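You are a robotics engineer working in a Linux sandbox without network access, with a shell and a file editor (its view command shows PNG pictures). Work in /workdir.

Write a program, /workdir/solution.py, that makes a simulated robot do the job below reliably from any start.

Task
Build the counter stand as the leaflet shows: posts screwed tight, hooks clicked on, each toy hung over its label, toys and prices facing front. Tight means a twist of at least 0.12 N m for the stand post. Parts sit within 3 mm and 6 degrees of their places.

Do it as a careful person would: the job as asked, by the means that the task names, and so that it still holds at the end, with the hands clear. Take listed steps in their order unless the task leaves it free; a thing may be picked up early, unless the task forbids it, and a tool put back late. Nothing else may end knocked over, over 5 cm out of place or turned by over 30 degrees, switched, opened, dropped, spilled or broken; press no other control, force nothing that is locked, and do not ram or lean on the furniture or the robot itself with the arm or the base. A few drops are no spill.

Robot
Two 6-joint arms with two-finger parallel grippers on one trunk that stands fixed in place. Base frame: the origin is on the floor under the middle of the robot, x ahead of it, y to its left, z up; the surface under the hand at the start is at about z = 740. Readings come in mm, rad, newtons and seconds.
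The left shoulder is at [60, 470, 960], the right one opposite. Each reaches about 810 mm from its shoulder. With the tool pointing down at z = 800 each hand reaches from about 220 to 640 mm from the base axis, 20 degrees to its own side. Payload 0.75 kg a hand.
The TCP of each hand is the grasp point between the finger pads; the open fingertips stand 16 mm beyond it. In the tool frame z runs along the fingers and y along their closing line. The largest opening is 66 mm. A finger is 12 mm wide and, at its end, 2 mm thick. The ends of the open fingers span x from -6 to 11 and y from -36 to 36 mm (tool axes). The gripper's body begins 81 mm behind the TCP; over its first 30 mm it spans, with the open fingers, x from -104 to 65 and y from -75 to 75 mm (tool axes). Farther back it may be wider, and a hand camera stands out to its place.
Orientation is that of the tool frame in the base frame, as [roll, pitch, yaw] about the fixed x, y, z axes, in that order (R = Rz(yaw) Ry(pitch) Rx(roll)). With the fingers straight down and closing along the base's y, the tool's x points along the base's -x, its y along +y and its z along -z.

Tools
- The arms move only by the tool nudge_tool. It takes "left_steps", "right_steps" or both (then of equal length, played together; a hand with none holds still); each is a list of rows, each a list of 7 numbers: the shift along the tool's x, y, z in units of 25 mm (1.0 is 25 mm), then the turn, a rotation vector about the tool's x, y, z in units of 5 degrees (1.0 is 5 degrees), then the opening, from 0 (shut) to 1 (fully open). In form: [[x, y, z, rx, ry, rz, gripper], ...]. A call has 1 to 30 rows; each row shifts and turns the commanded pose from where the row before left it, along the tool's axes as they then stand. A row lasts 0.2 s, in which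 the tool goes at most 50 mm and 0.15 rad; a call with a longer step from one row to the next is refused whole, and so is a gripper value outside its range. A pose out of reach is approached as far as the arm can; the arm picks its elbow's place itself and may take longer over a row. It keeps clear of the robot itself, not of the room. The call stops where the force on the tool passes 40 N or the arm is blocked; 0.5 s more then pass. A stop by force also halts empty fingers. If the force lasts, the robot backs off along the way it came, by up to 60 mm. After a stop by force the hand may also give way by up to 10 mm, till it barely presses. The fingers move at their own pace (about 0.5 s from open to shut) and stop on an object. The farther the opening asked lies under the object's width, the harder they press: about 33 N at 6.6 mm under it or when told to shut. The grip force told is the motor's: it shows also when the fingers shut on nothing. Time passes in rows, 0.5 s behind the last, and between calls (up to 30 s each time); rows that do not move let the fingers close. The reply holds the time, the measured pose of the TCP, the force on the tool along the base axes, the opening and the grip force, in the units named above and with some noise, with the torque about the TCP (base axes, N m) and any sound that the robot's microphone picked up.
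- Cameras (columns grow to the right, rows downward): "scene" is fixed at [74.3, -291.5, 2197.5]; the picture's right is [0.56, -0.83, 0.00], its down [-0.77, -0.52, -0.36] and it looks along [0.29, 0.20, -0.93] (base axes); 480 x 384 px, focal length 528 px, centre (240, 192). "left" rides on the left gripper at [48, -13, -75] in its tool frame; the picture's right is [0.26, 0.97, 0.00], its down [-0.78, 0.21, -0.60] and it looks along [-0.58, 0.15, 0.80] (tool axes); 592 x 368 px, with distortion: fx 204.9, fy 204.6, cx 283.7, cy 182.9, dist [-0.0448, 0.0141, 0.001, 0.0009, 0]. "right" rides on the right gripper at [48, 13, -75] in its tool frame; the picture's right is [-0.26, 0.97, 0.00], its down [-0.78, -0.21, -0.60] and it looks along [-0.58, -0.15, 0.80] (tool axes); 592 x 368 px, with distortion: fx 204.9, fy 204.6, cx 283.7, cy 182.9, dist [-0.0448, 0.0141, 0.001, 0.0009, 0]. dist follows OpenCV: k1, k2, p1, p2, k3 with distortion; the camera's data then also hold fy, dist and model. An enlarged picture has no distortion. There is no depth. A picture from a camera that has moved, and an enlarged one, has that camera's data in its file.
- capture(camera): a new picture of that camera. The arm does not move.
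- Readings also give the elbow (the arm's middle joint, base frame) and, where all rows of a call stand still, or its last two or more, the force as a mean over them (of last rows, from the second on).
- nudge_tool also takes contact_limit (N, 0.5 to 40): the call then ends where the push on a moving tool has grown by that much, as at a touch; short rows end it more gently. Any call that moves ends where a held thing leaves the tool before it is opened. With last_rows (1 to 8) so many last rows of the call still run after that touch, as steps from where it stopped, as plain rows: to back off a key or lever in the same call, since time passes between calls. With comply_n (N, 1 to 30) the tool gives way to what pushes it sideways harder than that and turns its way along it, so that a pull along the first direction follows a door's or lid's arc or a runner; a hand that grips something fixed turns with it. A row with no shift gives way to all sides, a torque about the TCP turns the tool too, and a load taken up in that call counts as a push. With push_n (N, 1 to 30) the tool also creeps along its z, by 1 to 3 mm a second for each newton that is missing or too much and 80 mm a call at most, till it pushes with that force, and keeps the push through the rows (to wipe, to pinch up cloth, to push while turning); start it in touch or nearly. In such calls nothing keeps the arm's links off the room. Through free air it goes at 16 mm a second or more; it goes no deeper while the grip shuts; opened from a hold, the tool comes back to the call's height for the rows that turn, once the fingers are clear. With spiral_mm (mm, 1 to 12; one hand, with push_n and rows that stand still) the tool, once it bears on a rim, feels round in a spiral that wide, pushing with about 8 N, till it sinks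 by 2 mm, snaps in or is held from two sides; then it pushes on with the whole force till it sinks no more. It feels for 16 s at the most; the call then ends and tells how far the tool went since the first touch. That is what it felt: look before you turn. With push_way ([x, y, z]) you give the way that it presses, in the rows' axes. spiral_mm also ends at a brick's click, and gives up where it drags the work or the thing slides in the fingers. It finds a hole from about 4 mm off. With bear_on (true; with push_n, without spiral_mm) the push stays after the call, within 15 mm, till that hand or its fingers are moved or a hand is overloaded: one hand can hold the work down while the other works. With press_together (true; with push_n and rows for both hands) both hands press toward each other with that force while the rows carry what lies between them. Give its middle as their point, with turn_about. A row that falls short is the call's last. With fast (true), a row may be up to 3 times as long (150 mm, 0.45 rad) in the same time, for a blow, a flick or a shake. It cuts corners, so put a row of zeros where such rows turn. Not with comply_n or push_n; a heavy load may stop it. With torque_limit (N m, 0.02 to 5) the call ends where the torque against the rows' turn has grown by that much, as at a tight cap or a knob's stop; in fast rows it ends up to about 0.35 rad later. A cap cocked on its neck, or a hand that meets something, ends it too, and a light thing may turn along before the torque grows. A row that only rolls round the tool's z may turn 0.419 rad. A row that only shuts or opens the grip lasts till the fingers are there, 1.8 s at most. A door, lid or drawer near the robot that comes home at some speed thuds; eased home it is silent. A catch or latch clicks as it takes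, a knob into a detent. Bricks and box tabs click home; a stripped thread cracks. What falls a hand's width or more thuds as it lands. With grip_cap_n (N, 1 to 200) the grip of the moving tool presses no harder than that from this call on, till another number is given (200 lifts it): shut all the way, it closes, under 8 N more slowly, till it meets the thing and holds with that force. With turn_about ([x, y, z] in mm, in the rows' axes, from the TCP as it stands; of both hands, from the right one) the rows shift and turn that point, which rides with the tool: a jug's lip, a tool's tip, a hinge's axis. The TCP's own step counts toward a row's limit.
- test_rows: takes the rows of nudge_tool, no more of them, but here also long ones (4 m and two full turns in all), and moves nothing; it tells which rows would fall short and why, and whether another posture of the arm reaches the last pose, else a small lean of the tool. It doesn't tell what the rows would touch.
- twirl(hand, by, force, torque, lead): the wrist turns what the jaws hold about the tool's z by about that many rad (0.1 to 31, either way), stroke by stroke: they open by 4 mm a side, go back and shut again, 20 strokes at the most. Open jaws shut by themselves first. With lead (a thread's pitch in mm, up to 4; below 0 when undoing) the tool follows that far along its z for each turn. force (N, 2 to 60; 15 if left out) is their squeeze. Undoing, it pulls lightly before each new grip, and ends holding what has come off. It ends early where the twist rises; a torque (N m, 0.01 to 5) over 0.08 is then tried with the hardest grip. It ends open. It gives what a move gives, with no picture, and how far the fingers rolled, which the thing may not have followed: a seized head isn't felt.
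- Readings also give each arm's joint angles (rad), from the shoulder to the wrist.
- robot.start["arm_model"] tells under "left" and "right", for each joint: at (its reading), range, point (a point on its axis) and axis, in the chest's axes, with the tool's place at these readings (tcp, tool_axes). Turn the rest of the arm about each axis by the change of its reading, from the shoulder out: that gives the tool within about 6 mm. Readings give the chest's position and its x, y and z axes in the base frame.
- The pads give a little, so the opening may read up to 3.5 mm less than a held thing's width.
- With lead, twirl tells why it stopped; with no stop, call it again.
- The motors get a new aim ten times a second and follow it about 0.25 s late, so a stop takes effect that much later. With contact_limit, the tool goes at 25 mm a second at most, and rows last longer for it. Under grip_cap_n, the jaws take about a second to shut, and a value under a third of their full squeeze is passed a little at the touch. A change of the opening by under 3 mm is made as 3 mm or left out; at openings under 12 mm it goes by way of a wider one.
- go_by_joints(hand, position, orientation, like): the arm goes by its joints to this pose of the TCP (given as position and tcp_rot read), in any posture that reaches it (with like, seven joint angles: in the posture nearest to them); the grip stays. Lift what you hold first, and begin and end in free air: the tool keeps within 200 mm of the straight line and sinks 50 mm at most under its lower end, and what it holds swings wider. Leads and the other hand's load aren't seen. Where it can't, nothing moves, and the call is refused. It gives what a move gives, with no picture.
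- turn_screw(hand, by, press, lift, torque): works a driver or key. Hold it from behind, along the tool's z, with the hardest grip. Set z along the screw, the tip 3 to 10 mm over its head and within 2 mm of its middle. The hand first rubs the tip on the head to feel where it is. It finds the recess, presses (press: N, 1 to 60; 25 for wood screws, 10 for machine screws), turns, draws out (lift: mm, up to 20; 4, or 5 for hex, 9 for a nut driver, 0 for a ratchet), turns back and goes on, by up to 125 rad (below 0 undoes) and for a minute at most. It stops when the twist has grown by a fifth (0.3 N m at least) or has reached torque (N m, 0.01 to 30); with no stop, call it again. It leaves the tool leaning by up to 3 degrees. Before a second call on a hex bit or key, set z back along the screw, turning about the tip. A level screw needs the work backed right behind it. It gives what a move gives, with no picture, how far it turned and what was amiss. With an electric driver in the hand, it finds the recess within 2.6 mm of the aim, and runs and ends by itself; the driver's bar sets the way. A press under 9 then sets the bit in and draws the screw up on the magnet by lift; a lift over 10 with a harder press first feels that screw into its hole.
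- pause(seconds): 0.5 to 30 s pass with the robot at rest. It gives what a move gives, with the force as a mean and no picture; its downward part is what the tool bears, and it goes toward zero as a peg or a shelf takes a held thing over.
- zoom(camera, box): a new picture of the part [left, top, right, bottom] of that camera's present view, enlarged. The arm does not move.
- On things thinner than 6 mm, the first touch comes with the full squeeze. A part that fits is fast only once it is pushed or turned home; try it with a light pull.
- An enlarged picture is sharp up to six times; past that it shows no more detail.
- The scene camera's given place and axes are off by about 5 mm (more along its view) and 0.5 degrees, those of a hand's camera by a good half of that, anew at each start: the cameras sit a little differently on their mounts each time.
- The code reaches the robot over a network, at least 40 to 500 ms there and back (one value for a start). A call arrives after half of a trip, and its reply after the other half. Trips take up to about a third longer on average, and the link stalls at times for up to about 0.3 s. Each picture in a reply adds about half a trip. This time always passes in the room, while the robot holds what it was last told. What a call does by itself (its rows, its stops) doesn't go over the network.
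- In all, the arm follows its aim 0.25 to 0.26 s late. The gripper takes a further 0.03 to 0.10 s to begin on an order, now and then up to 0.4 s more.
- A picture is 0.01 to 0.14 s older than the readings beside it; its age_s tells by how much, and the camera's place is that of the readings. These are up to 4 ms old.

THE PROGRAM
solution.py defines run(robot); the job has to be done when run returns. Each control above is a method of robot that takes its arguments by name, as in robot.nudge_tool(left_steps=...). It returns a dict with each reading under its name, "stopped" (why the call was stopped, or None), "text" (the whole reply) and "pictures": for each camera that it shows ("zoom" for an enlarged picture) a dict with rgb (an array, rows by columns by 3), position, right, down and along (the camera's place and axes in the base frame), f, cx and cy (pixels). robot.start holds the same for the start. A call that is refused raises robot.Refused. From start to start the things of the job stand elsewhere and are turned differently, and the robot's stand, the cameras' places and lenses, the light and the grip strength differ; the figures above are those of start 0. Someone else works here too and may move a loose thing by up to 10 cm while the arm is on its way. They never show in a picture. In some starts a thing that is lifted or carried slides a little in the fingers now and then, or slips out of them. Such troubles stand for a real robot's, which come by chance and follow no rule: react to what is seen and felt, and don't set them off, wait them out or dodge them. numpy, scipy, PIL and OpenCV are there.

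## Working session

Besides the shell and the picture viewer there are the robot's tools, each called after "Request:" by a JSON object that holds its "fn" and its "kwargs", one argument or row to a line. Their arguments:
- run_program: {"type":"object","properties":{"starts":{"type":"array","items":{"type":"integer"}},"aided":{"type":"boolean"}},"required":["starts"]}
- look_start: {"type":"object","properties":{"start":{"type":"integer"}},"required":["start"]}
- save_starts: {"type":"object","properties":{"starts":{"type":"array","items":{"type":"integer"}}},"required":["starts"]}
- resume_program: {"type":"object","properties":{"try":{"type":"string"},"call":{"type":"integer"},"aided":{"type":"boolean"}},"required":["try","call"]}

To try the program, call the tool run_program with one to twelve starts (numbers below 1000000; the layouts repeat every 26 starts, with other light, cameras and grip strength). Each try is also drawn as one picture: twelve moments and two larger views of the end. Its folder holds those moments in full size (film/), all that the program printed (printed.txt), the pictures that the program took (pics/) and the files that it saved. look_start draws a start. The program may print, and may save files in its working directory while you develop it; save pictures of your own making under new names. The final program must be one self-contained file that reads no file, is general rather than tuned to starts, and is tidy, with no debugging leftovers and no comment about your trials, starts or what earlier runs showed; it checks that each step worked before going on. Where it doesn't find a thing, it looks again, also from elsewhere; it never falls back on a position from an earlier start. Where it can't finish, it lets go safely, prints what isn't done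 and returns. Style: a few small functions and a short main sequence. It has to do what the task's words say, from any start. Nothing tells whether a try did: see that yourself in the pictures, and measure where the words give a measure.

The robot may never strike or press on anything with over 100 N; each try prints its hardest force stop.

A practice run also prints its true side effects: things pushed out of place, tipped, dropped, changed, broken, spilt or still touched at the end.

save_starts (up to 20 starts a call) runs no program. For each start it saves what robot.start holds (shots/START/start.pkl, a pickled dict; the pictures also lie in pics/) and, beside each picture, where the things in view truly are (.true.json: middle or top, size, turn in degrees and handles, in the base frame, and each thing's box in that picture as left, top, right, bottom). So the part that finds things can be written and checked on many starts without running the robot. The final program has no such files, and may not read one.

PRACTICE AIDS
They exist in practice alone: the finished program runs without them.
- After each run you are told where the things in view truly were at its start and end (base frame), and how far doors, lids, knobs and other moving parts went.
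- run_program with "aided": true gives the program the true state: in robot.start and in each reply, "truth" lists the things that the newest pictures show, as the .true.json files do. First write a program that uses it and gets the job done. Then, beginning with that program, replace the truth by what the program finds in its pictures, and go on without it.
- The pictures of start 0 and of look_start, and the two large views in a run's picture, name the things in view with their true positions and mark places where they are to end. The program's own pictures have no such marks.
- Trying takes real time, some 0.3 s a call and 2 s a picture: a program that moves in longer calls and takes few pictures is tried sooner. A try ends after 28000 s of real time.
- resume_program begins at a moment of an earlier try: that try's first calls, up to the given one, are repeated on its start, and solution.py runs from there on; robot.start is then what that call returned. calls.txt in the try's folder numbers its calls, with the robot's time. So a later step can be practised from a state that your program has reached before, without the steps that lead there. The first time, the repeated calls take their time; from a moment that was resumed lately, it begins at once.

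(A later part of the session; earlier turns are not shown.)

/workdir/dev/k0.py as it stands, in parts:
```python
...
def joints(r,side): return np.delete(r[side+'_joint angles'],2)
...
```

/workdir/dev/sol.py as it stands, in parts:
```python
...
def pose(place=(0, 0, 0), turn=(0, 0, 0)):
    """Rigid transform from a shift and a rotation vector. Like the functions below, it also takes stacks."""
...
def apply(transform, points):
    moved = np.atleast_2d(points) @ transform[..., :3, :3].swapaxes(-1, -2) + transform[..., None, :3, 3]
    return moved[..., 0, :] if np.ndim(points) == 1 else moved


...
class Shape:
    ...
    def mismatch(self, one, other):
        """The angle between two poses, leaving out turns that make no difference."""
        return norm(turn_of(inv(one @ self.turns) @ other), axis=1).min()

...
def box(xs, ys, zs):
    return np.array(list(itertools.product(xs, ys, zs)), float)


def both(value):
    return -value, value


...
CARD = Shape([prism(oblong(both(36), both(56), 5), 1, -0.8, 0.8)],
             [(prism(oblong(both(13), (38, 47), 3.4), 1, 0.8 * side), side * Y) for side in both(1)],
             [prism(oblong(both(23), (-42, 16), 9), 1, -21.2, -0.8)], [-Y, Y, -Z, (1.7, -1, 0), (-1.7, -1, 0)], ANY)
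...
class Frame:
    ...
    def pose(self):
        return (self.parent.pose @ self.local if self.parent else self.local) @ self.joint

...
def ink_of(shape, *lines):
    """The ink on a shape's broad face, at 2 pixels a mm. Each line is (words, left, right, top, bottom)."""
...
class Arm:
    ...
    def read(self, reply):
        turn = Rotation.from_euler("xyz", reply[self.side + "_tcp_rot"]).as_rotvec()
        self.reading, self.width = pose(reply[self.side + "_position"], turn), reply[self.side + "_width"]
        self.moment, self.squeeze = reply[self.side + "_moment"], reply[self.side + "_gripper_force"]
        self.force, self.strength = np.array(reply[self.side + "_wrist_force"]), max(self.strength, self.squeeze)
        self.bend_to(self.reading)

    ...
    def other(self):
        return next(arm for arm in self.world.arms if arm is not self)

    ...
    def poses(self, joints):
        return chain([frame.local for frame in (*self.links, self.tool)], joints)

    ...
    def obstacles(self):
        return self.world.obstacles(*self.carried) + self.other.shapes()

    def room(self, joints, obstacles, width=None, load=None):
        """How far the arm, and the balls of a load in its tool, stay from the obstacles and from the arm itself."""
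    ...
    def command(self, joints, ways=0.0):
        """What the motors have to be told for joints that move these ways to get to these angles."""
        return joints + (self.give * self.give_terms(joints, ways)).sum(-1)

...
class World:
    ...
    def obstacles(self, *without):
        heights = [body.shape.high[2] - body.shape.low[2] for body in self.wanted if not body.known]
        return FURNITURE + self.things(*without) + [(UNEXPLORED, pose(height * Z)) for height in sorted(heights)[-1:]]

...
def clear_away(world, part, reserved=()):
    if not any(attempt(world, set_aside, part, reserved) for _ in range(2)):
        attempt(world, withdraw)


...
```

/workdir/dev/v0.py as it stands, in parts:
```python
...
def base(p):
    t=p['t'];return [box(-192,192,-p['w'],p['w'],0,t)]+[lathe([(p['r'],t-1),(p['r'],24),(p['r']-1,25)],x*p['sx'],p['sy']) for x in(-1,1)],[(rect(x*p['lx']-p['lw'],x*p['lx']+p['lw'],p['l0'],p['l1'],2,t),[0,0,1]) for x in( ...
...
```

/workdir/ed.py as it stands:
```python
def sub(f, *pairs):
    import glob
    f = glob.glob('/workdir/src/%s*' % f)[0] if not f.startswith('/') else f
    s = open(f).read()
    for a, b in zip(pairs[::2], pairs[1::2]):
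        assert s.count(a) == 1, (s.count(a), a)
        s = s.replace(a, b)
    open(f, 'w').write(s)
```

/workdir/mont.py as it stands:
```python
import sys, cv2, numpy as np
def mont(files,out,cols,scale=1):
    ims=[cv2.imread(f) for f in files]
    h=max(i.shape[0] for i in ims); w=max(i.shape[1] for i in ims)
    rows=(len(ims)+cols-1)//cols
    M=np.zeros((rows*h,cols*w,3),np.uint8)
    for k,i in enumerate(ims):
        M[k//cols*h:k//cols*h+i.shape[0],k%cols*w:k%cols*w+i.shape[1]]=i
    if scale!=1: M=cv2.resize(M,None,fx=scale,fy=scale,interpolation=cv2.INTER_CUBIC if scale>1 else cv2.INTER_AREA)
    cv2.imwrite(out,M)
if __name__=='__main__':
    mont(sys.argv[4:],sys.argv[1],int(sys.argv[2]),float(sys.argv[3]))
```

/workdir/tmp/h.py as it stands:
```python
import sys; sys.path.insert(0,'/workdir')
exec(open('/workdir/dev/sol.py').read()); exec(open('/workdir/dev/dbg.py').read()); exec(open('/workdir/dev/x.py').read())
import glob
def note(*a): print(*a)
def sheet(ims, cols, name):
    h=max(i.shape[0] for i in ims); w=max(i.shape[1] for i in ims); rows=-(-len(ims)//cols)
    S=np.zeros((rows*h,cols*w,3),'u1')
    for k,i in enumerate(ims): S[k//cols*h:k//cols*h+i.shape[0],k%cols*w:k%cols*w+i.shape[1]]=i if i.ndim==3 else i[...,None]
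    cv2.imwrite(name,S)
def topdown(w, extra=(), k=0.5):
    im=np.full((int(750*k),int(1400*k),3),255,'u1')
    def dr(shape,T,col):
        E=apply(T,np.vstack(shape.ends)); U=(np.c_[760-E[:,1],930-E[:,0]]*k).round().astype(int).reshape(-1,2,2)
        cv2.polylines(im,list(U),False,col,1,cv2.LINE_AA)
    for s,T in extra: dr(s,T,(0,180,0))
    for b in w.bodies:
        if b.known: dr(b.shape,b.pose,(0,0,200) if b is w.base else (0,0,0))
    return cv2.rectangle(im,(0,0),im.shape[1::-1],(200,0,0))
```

```bash
cd /workdir; ./lg 051_start106 'INSTALL|MISHAP|STEP|SITS|PICK|CLING|GRIP|DOWN|HANDOVER' 150; grep -c APART runs/051_start106/log.txt
```

```text
987 INSTALL toy card 9 0
987 PICK toy card 0 3 0 80 14.0 8 [33.3 0 52.58] [-0.97 0 -0.26]
997 GRIP toy card 1.6 7.3 33.1
1003 CLING [0.51 -0.85 0.84 0.03 0.01 -0.01]
1003 HANDOVER toy card 4.0 [16 16 16 16 16 16 16 16 16 16 15 16.] [-27.22 0 56.11] [0.5 0 -0.87]
1019 GRIP toy card 1.6 0.6 33.1
1049 DOWN toy card 209 -2.9 26 [646 -463 780.] [-0.36 0.87 0.33]
1055 HANDOVER toy card 10.3 [22 22 22 22 22 22 22 22 22 22 22 22.] [-32.22 0 -59.84] [0.5 0 0.87]
1072 GRIP toy card 1.6 0.0 32.4
1074 HANDOVER toy card 5.3 [17 17 19 24 24 24 23 24 24 23 24 24.] [-24.82 0 56.12] [0.26 0 -0.97]
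1089 GRIP toy card 1.6 0.3 33.2
1110 STEP 1 ([[0.1, -38.4, 10.0]], [-1.1, -0.8, -0.2]) [1.7 -0.6 -0.7]
1113 STEP 2 ([[-1.7, -23.1, 4.2]], [0.2, 0.0, 0.5]) [0 -1.2 -1.1]
1118 STEP 2 ([[-1.3, -24.3, 3.7]], [-0.2, -0.2, -0.1]) [-2.4 1.7 -1]
1121 STEP 3 ([[-0.8, 0.3, 3.1]], [0.3, -0.1, -0.3]) [-3.1 1.9 -1.4]
1126 SITS toy card ([[-1.0, 0.9, -0.3]], [1.9, -0.9, 3.8])
1126 INSTALL toy card 10 0
1146 PICK toy card 1 4 0 73 5.3 16 [31.58 0 54.3] [-0.26 0 -0.97]
1156 GRIP toy card 1.6 7.2 32.5
10
```

```bash
cd /workdir; PYTHONPATH=. python - <<'EOF'
from ed import sub
sub('80', "(2, 3, 3 + abs(yaw) / 10)", "(2, 3, 2 + abs(yaw) / 8)")
EOF
for r in 046_start104 046_start105 046_start111; do ls runs/$r/fits | grep header | head -2 | sed "s|^|runs/$r/fits/|"; done > tmp/l.txt; python mont.py tmp/m.png 2 1 $(cat tmp/l.txt); awk 'length>120 && !/# DEV/ {print FILENAME": "FNR": "$0}' src/*.py
```

```text
src/40_vision.py: 100:         """The best (score, pose) that comes of sliding a body about; each probe is some of its points and their maps."""
src/45_print.py: 12:         left, right, top, bottom = np.rint(np.multiply(bounds, [2, 2, -2, -2]) + 2 * shape.high[[0, 0, 2, 2]]).astype(int)
src/45_print.py: 35: CARD_INKS = [ink_of(CARD, (title, -26.5, 26.5, 33.5, bottom), ("I" * 24, -15.5, 17, -16.5, -31), ("3+", -29, -20.5, -38.5, -47.5))
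src/50_arm.py: 277:         commands = self.command(np.vstack([joints, joints[[-1] * 3]]), np.vstack([ways[0], ways, ways[[-1, -1]], 0 * ways[0]]))
src/50_arm.py: 335:         tools, end_gaps = self.poses(ends)[6], np.array([self.room(ends, group, load=load) for group in groups.values()])
src/60_world.py: 54:         return self.zoom(camera, np.clip(seen[:2] / depth * camera.focal + camera.centre, half, camera.size - half), half)
src/65_survey.py: 117:                 if score > 0.8 * best and len(poses) < 6 and all(shape.mismatch(placed, other) > 0.4 for other in poses):
src/65_survey.py: 230:                 world.view(arm, apply(base.pose, box(both(100), both(40), [30])), np.multiply(way, [1, arm.sign, 1]), distance)
src/87_towing.py: 61:     around = world.obstacles(world.base, *(other for other in world.parts if other.step <= part.step and other is not part))
src/87_towing.py: 78:     """The cost of each plan's last pull: more after a change of stud, and far more out of reach or at a barred place."""
src/90_main.py: 76:         elif part in world.loose_parts and part.tries in (3, 5) and neighbours and norm(neighbours[0].middle - part.middle) < 130:Traceback (most recent call last):
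  File "/workdir/mont.py", line 12, in <module>
    mont(sys.argv[4:],sys.argv[1],int(sys.argv[2]),float(sys.argv[3]))
    ~~~~^^^^^^^^^^^^^^^^^^^^^^^^^^^^^^^^^^^^^^^^^^^^^^^^^^^^^^^^^^^^^^
  File "/workdir/mont.py", line 4, in mont
    h=max(i.shape[0] for i in ims); w=max(i.shape[1] for i in ims)
  File "/workdir/mont.py", line 4, in <genexpr>
    h=max(i.shape[0] for i in ims); w=max(i.shape[1] for i in ims)
          ^^^^^^^
AttributeError: 'NoneType' object has no attribute 'shape'
```

View /workdir/tmp/m.png

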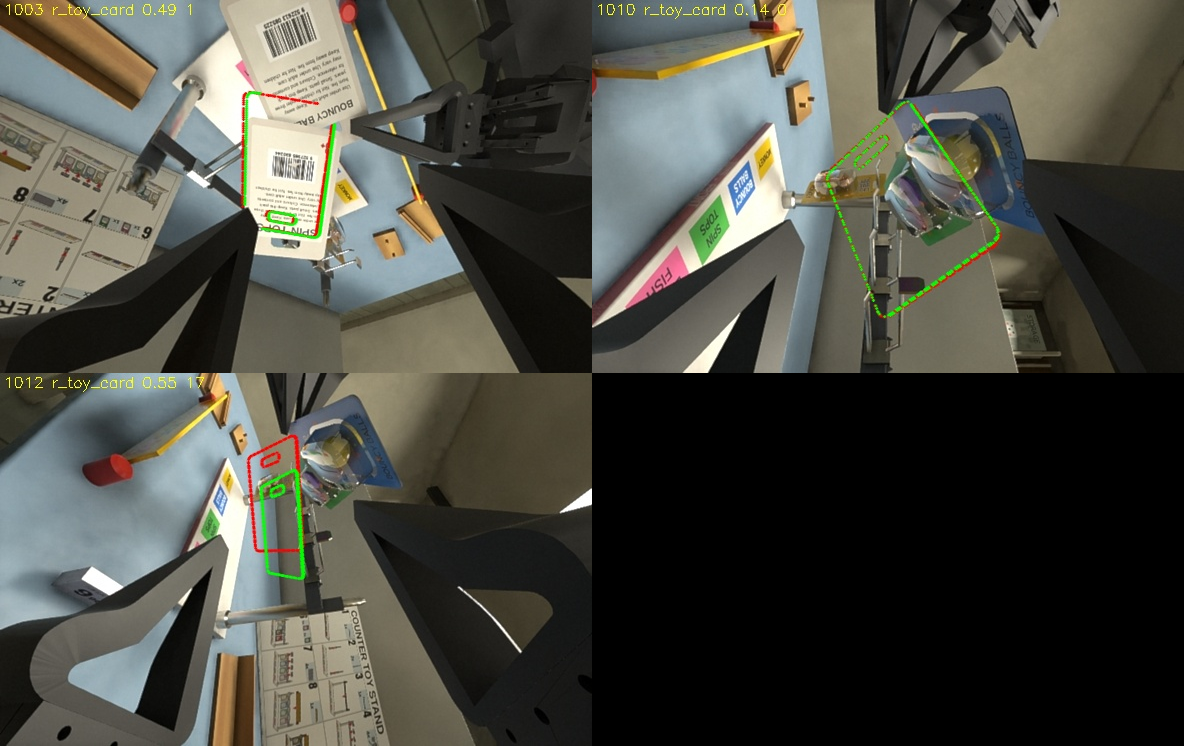

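```bash
cd /workdir; for r in 046_start104 046_start106; do ls runs/$r/fits | grep 'header.*jpg' | head -2 | sed "s|^|runs/$r/fits/|"; done > tmp/l.txt; python mont.py tmp/m.png 2 1 $(cat tmp/l.txt); cat src/45*; sed -n 98,104p src/40*
```

```text
# ------------------------------------------------------------------------------------------- reading what is printed

TOYS = [("MONKEY", 25, 27), ("BOUNCY BALLS", 27.5, 107), ("SPIN TOPS", 26.5, 58), ("LITTLE FISH", 26.5, 170)]


def ink_of(shape, *lines):
    """The ink on a shape's broad face, at 2 pixels a mm. Each line is (words, left, right, top, bottom)."""
    face = np.zeros((2 * (shape.high - shape.low))[::-2].round().astype(int), "f4")
    for words, *bounds in lines:
        ink = cv2.putText(np.zeros((90, 700), "u1"), words, (10, 65), cv2.FONT_HERSHEY_SIMPLEX, 2, 255, 7)
        x, y, width, height = cv2.boundingRect(ink)
        left, right, top, bottom = np.rint(np.multiply(bounds, [2, 2, -2, -2]) + 2 * shape.high[[0, 0, 2, 2]]).astype(int)
        face[top:bottom, left:right] = cv2.resize(ink[y:y + height, x:x + width], (right - left, bottom - top),
                                                  interpolation=cv2.INTER_AREA)
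    return cv2.GaussianBlur(face, (0, 0), 1.2)


def face_in(picture, shape, placed, screens):
    """A straight view of the broad face that a shape turns to the camera, and a mask of what shows of it."""
    xs, zs = (np.arange(shape.high[k] - 0.25, shape.low[k], -0.5) for k in (0, 2))
    side = np.sign(inv(placed)[1, 3])
    points = apply(placed, box(zs, [side * shape.high[1]], side * xs)[:, ::-1])
    shows = (picture.holds(points) & ~hidden(points, np.zeros(3), screens, 2)).reshape(len(zs), -1)
    pixels = picture.project(points).astype("f4").reshape(len(zs), -1, 2)
    return cv2.remap(picture.rgb, pixels, None, cv2.INTER_CUBIC), np.pad(shows[6:-6, 6:-6], 6)


def agreement(rgb, shows, ink):
    """How well (-1 to 1) the fine dark strokes on a face agree with the ink that is expected there."""
    grey = rgb[..., 1].astype("f4") + 5
    dark = cv2.GaussianBlur(1 - grey / cv2.morphologyEx(grey, cv2.MORPH_CLOSE, np.ones((11, 11))), (0, 0), 1)
    return unit(dark[shows] - dark[shows].mean()) @ unit(ink[shows] - ink[shows].mean()) if shows.sum() > 150 else 0


CARD_INKS = [ink_of(CARD, (title, -26.5, 26.5, 33.5, bottom), ("I" * 24, -15.5, 17, -16.5, -31), ("3+", -29, -20.5, -38.5, -47.5))
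             for title, bottom, _ in TOYS]
FRONT_INK = cv2.blur(ink_of(CARD, ("###", -21, 21, 35, 21), ("I" * 20, -24, 24, -46, -53)), (9, 5))
PRICE_INK = ink_of(PRICE, ("9", -17.5, -8.5, 16.5, 6.5), ("90", -7, 2, 12.5, 7))


def read_card(rgb, shows, front):
    """How much a face looks like each toy's card: the front by its colour, the back by its title and bar code."""
    hue, saturation, _ = cv2.cvtColor(rgb, cv2.COLOR_RGB2HSV)[shows].T.astype(int)
    rows, coloured = np.arange(len(rgb))[:, None], saturation > 85
    if front:
        shares = np.array([np.mean(coloured & (abs(hue - toy[2]) < 8)) for toy in TOYS])
        return np.sqrt(shares) * (0.4 + agreement(rgb, shows, FRONT_INK))
    title, bar_code = shows & (rows > 46) & (rows < 57), shows & (rows > 130)
    scores = np.array([agreement(rgb, title, ink) + agreement(rgb, bar_code, ink) for ink in CARD_INKS])
    return scores / 2 - coloured.mean()


def read_price(rgb, shows, front):
    """How much a face looks like a price holder's printed front, or like its blank back."""
    printed = agreement(rgb, shows, PRICE_INK)
    return np.array([printed if front else 0.7 - max(printed, 0.35)])

    def slide(self, windows, scale, placed, *probes):
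        """The best (score, pose) that comes of sliding a body about; each probe is some of its points and their maps."""
        scores, reach, placed = 1.0, windows.shape[-1] // 2, placed.copy()
        for points, maps in probes:
            cells = ((self.project(apply(placed, points)) + 0.5) // scale).astype(int) + reach + 1
            columns, rows = cells.clip(0, np.subtract(windows.shape[2:0:-1], 1)).T
```

View /workdir/tmp/m.png

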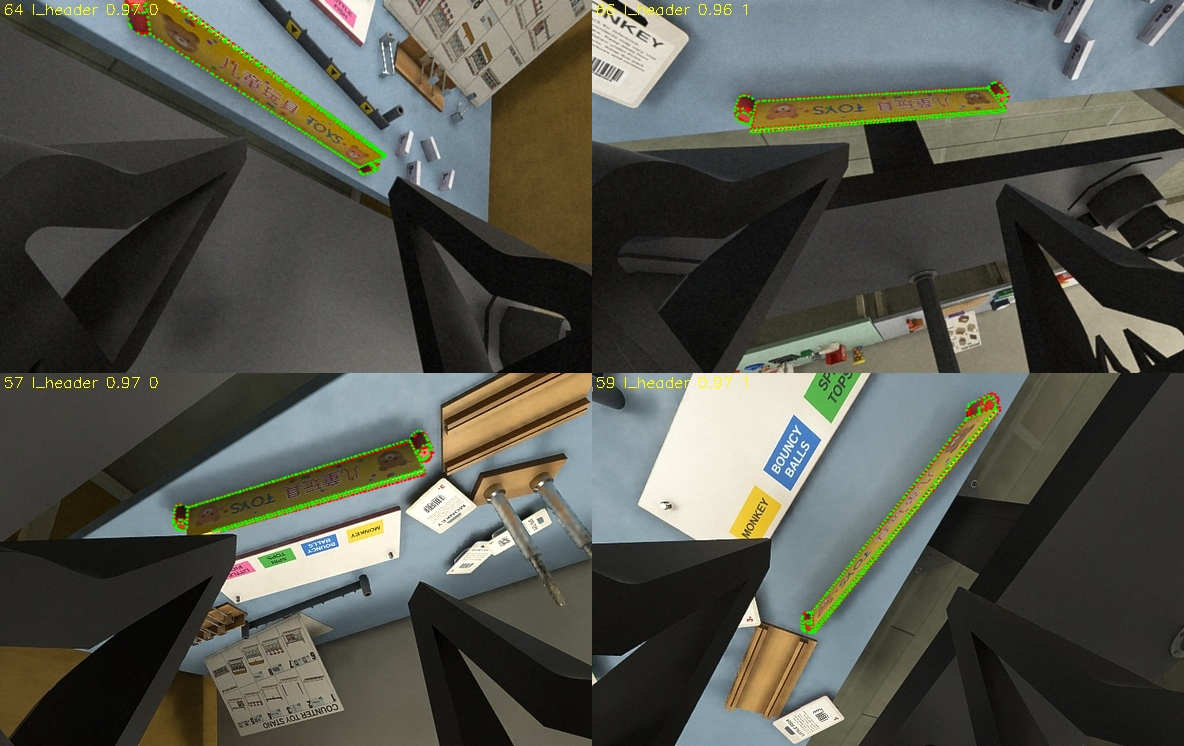

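```bash
cd /workdir; PYTHONPATH=. python - <<'EOF'
from ed import sub
sub('40', '"""The best (score, pose) that comes of sliding a body about; each probe is some of its points and their maps."""',
 '"""The best (score, pose) from sliding a body about; each probe is some of its points and their maps."""')
sub('45', '''        left, right, top, bottom = np.rint(np.multiply(bounds, [2, 2, -2, -2]) + 2 * shape.high[[0, 0, 2, 2]]).astype(int)
''','''        left, right, top, bottom = map(round, np.multiply(bounds, [2, 2, -2, -2]) + 2 * shape.high[[0, 0, 2, 2]])
''',
'''CARD_INKS = [ink_of(CARD, (title, -26.5, 26.5, 33.5, bottom), ("I" * 24, -15.5, 17, -16.5, -31), ("3+", -29, -20.5, -38.5, -47.5))
             for title, bottom, _ in TOYS]
''','''CARD_INKS = [ink_of(CARD, (title, -26.5, 26.5, 33.5, bottom), ("I" * 24, -15.5, 17, -16.5, -31),
                    ("3+", -29, -20.5, -38.5, -47.5)) for title, bottom, _ in TOYS]
''',
'''TOYS = [(''','''# The toys in the order of the base's labels: the title on the card's back, its lower edge, and the front's hue.
TOYS = [(''')
sub('50', '''        commands = self.command(np.vstack([joints, joints[[-1] * 3]]), np.vstack([ways[0], ways, ways[[-1, -1]], 0 * ways[0]]))
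''','''        commands = self.command(np.vstack([joints, joints[[-1] * 3]]),
                                np.vstack([ways[0], ways, ways[[-1, -1]], 0 * ways[0]]))
''',
'''        tools, end_gaps = self.poses(ends)[6], np.array([self.room(ends, group, load=load) for group in groups.values()])
''','''        tools = self.poses(ends)[6]
        end_gaps = np.array([self.room(ends, group, load=load) for group in groups.values()])
''')
sub('60', '''        half = camera.size * share
        return self.zoom(camera, np.clip(seen[:2] / depth * camera.focal + camera.centre, half, camera.size - half), half)

    def zoom(self, camera, pixel, half):
''','''        half = camera.size * share
        pixel = np.clip(seen[:2] / depth * camera.focal + camera.centre, half, camera.size - half)
''')
sub('65', '''                if score > 0.8 * best and len(poses) < 6 and all(shape.mismatch(placed, other) > 0.4 for other in poses):
''','''                if score > 0.8 * best and len(poses) < 6 and all(shape.mismatch(placed, kept) > 0.4 for kept in poses):
''',
'''    base = world.base
    for arm in world.arms:
''','''    base, spots = world.base, box(both(100), both(40), [30])
    for arm in world.arms:
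''',
"apply(base.pose, box(both(100), both(40), [30]))", "apply(base.pose, spots)")
sub('87', '''    around = world.obstacles(world.base, *(other for other in world.parts if other.step <= part.step and other is not part))
''','''    earlier = [other for other in world.parts if other.step <= part.step and other is not part]
    around = world.obstacles(world.base, *earlier)
''',
"more after a change of stud, and far more out of reach or at a barred place.", "more after a change of stud, and far more out of reach or where barred.")
sub('90', '''        neighbours = sorted(set(world.loose_parts) - {part}, key=lambda other: norm(other.middle - part.middle))
''','''        gaps = {other: norm(other.middle - part.middle) for other in world.loose_parts if other is not part}
''',
'''and neighbours and norm(neighbours[0].middle - part.middle) < 130:
            clear_away(world, neighbours[0])''','''and min(gaps.values(), default=np.inf) < 130:
            clear_away(world, min(gaps, key=gaps.get))''')
sub('80', '''    after_sliding = np.min(later) + 6 * np.any(later) if len(part.approaches) < 6 and part.pose[2, 2] > 0.9 else np.inf
''','''    may_slide = len(part.approaches) < 6 and part.pose[2, 2] > 0.9
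    after_sliding = np.min(later) + 6 * np.any(later) if may_slide else np.inf
''')
EOF
cat > build.py <<'EOF'
import glob,sys
parts=[open(f).read().rstrip('\n') for f in sorted(glob.glob('/workdir/src/*.py'))]
code='\n\n\n'.join(parts)+'\n'
open('/workdir/dev/sol.py','w').write(code)
extra=''.join('\n\n'+open('/workdir/dev/'+f+'.py').read() for f in sys.argv[1:])
if not extra: code=''.join(l for l in code.splitlines(True) if '# DEV' not in l)
compile(code+extra,'solution.py','exec')
open('/workdir/solution.py','w').write(code+extra)
EOF
grep -n "zoom" src/*.py dev/dbg.py dev/x.py dev/e1.py tmp/h.py | cut -c1-160; python build.py; python -m pyflakes solution.py 2>&1 | head; grep -n "note(\|checkpoint\|DBG" solution.py; wc solution.py; cat dev/e1.py; cat dev/dbg.py
```

```text
src/60_world.py:55:        data = self.call("zoom", camera=camera.name, box=np.r_[pixel - half, pixel + half].tolist())["pictures"]["zoom"]
dev/dbg.py:27:    if control != 'zoom' and extra: note('  TEXT', extra)
python3.13: No module named pyflakes
  2325  14914 119996 solution.py
_run=run
def run(robot):
    DBG.limit=2600
    try: _run(robot)
    except Enough: print('ENOUGH',[p.name for p in DBG.world.parts if not p.done])
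# ---- development harness (appended by build.py)
import traceback, pickle, os, time, sys, types, io
np.set_printoptions(precision=2, suppress=True, linewidth=220)
cv2.setNumThreads(1)
class Enough(BaseException): pass
class DBG: limit = 99999; on = False; n = 0; t = 0; name = ''; k = 0; log = None; world = None
def note(*a):
    if DBG.log is None: DBG.log = open('log.txt', 'w'); os.makedirs('fits', exist_ok=True)
    print('[%d %.0fs c%.0f]' % (DBG.n, DBG.t, time.process_time()), *a, file=DBG.log, flush=True)
def draw(pic, items, screens=(), im=None):
    im = pic.rgb[:, :, ::-1].copy() if im is None else im
    for shape, T, col in items:
        P, _ = pic.outline(shape, T, screens, 300)
        for u in pic.project(apply(T, P)): cv2.circle(im, (int(u[0] * 8), int(u[1] * 8)), 6, col, -1, cv2.LINE_AA, 3)
    return im
def _wrap(cls, name):
    def deco(f):
        old = getattr(cls, name); setattr(cls, name, lambda *a, **k: f(old, *a, **k))
    return deco
@_wrap(World, 'call')
def _(old, self, control, **a):
    DBG.world = self
    r = old(self, control, **a); DBG.n += 1; DBG.t = r.get('t', DBG.t); DBG.reply = r
    if 'truth' in r: DBG.truth = r['truth']
    extra = [l for l in r['text'].split('\n') if not l.startswith(('t:', 'left_', 'right_', 'chest', 'left joints allow', 'right joints allow', 'stops so far', 'head pan', 'taken'))]
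    if DBG.n > DBG.limit: raise Enough
    if control != 'zoom' and extra: note('  TEXT', extra)
    return r
@_wrap(World, 'measure')
def _(old, self, camera, picture, body, *a, **k):
    DBG.name = camera.name[0] + '_' + body.name.replace(' ', '_'); before = body.middle; DBG.on = True
    ok = old(self, camera, picture, body, *a, **k); f = DBG.fit; DBG.on = False
    note('  fit', DBG.name, 'ok' if ok else 'FAIL', 'share %.2f sur %.1f' % (f.share, f.surprise), 'inno', DBG.inno, 'at', body.middle.round(1))
    return ok
@_wrap(Picture, 'fit')
def _(old, self, shape, expected, cov, screens):
    f = DBG.fit = old(self, shape, expected, cov, screens); DBG.k += 1
    if not DBG.on: return f
    if DBG.log is None: note('')
    m = pose(shape.middle); DBG.inno = (twist_of(inv(expected @ m) @ f.pose @ m) / [1, 1, 1, DEG, DEG, DEG]).round(1)
    im = draw(self, [(shape, expected, (0, 0, 255)), (shape, f.pose, (0, 255, 0))], screens)
    cv2.putText(im, '%d %s %.2f %.0f' % (DBG.n, DBG.name, f.share, f.surprise), (3, 14), 0, .5, (0, 255, 255), 1)
    cv2.imwrite('fits/%04d_%s.jpg' % (DBG.n, DBG.name), im)
    if f.share < 0.6 or f.surprise > 20 or DBG.n < 260: dump(dict(data=dict(rgb=self.rgb, f=self.focal, cx=self.centre[0] + .5, cy=self.centre[1] + .5), shape=shape, expected=expected, cov=cov, screens=screens, fit=f), 'fits/%04d_%s.pkl' % (DBG.n, DBG.name))
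    return f
@_wrap(Arm, 'follow')
def _(old, self, path, *a, **k):
    t = DBG.t; old(self, path, *a, **k)
    note('    move', self.side[0], len(path), '%.1fs' % (DBG.t - t), 'tcp', self.tool.pose[:3, 3].round(1), 'miss', (self.tool.pose - self.poses(self.goal)[6])[:3, 3].round(1), 'dq', ((self.joints - self.goal) * 1e3).round(1), 'F', self.force, 'w', self.width)
    if abs(self.joints - self.goal).max() > .09: note('ASTRAY', self.goal, self.joints, [l for l in DBG.reply['text'].split('\n') if not l.startswith((self.other.side, 'chest'))], DBG.reply['stopped'])
def _named():
    G = globals(); out = {}
    for k, v in G.items():
        if isinstance(v, (Shape, type, types.FunctionType)) and (isinstance(v, Shape) or getattr(v, '__module__', None) == World.__module__): out[k] = v
        elif type(v).__name__ == 'Kind': out[k] = v
        elif isinstance(v, list) and v and isinstance(v[0], Shape): out.update({'%s#%d' % (k, i): x for i, x in enumerate(v)})
    return out
def dump(obj, f):
    ids = {id(v): k for k, v in _named().items()}
    if DBG.world is not None: ids[id(DBG.world.robot)] = '#robot'
    ids.pop(id(None), 0)
    class P(pickle.Pickler):
        def persistent_id(s, o): return ids.get(id(o))
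    with open(f, 'wb') as h: P(h).dump(obj)
def undump(f, robot=None):
    names = _named(); names['#robot'] = robot
    class U(pickle.Unpickler):
        def persistent_load(s, k): return names.get(k)
    return U(open(f, 'rb')).load()
def checkpoint(world, tag):
    note('CHECKPOINT', tag); dump((world, DBG.n), 'state_%s.pkl' % tag)
def restore(robot, f):
    world, DBG.n = undump(f, robot); DBG.world = world
    if robot:
        for a in world.arms: a.read(robot.start)
    return world
```

```bash
cd /workdir; df -h . | tail -1; du -sh runs; python build.py dbg x e1; V='MISHAP|CRASH' ./dry 17 4; rm -rf tmp/src_052; cp -r src tmp/src_052
```

```text
/dev/vda        252G   34G   48G  41% /
32G	runs
17 [539. 126.] 90 -> [472. 101.] -102 1063 calls 95s  A:head A:barH A:pric A:hookTT A:toy TTTTT pos36s14 pos30s13 ba hoH hoH ho ho to toHH to toH prH pr prH pr he NOT DONE []
4 [493.  -8.] -100 -> [493.  -8.] -100 850 calls 41s  pos26s12 poHs36s15 ba hoH ho ho ho toHH to to toH prH pr pr pr he NOT DONE []
```

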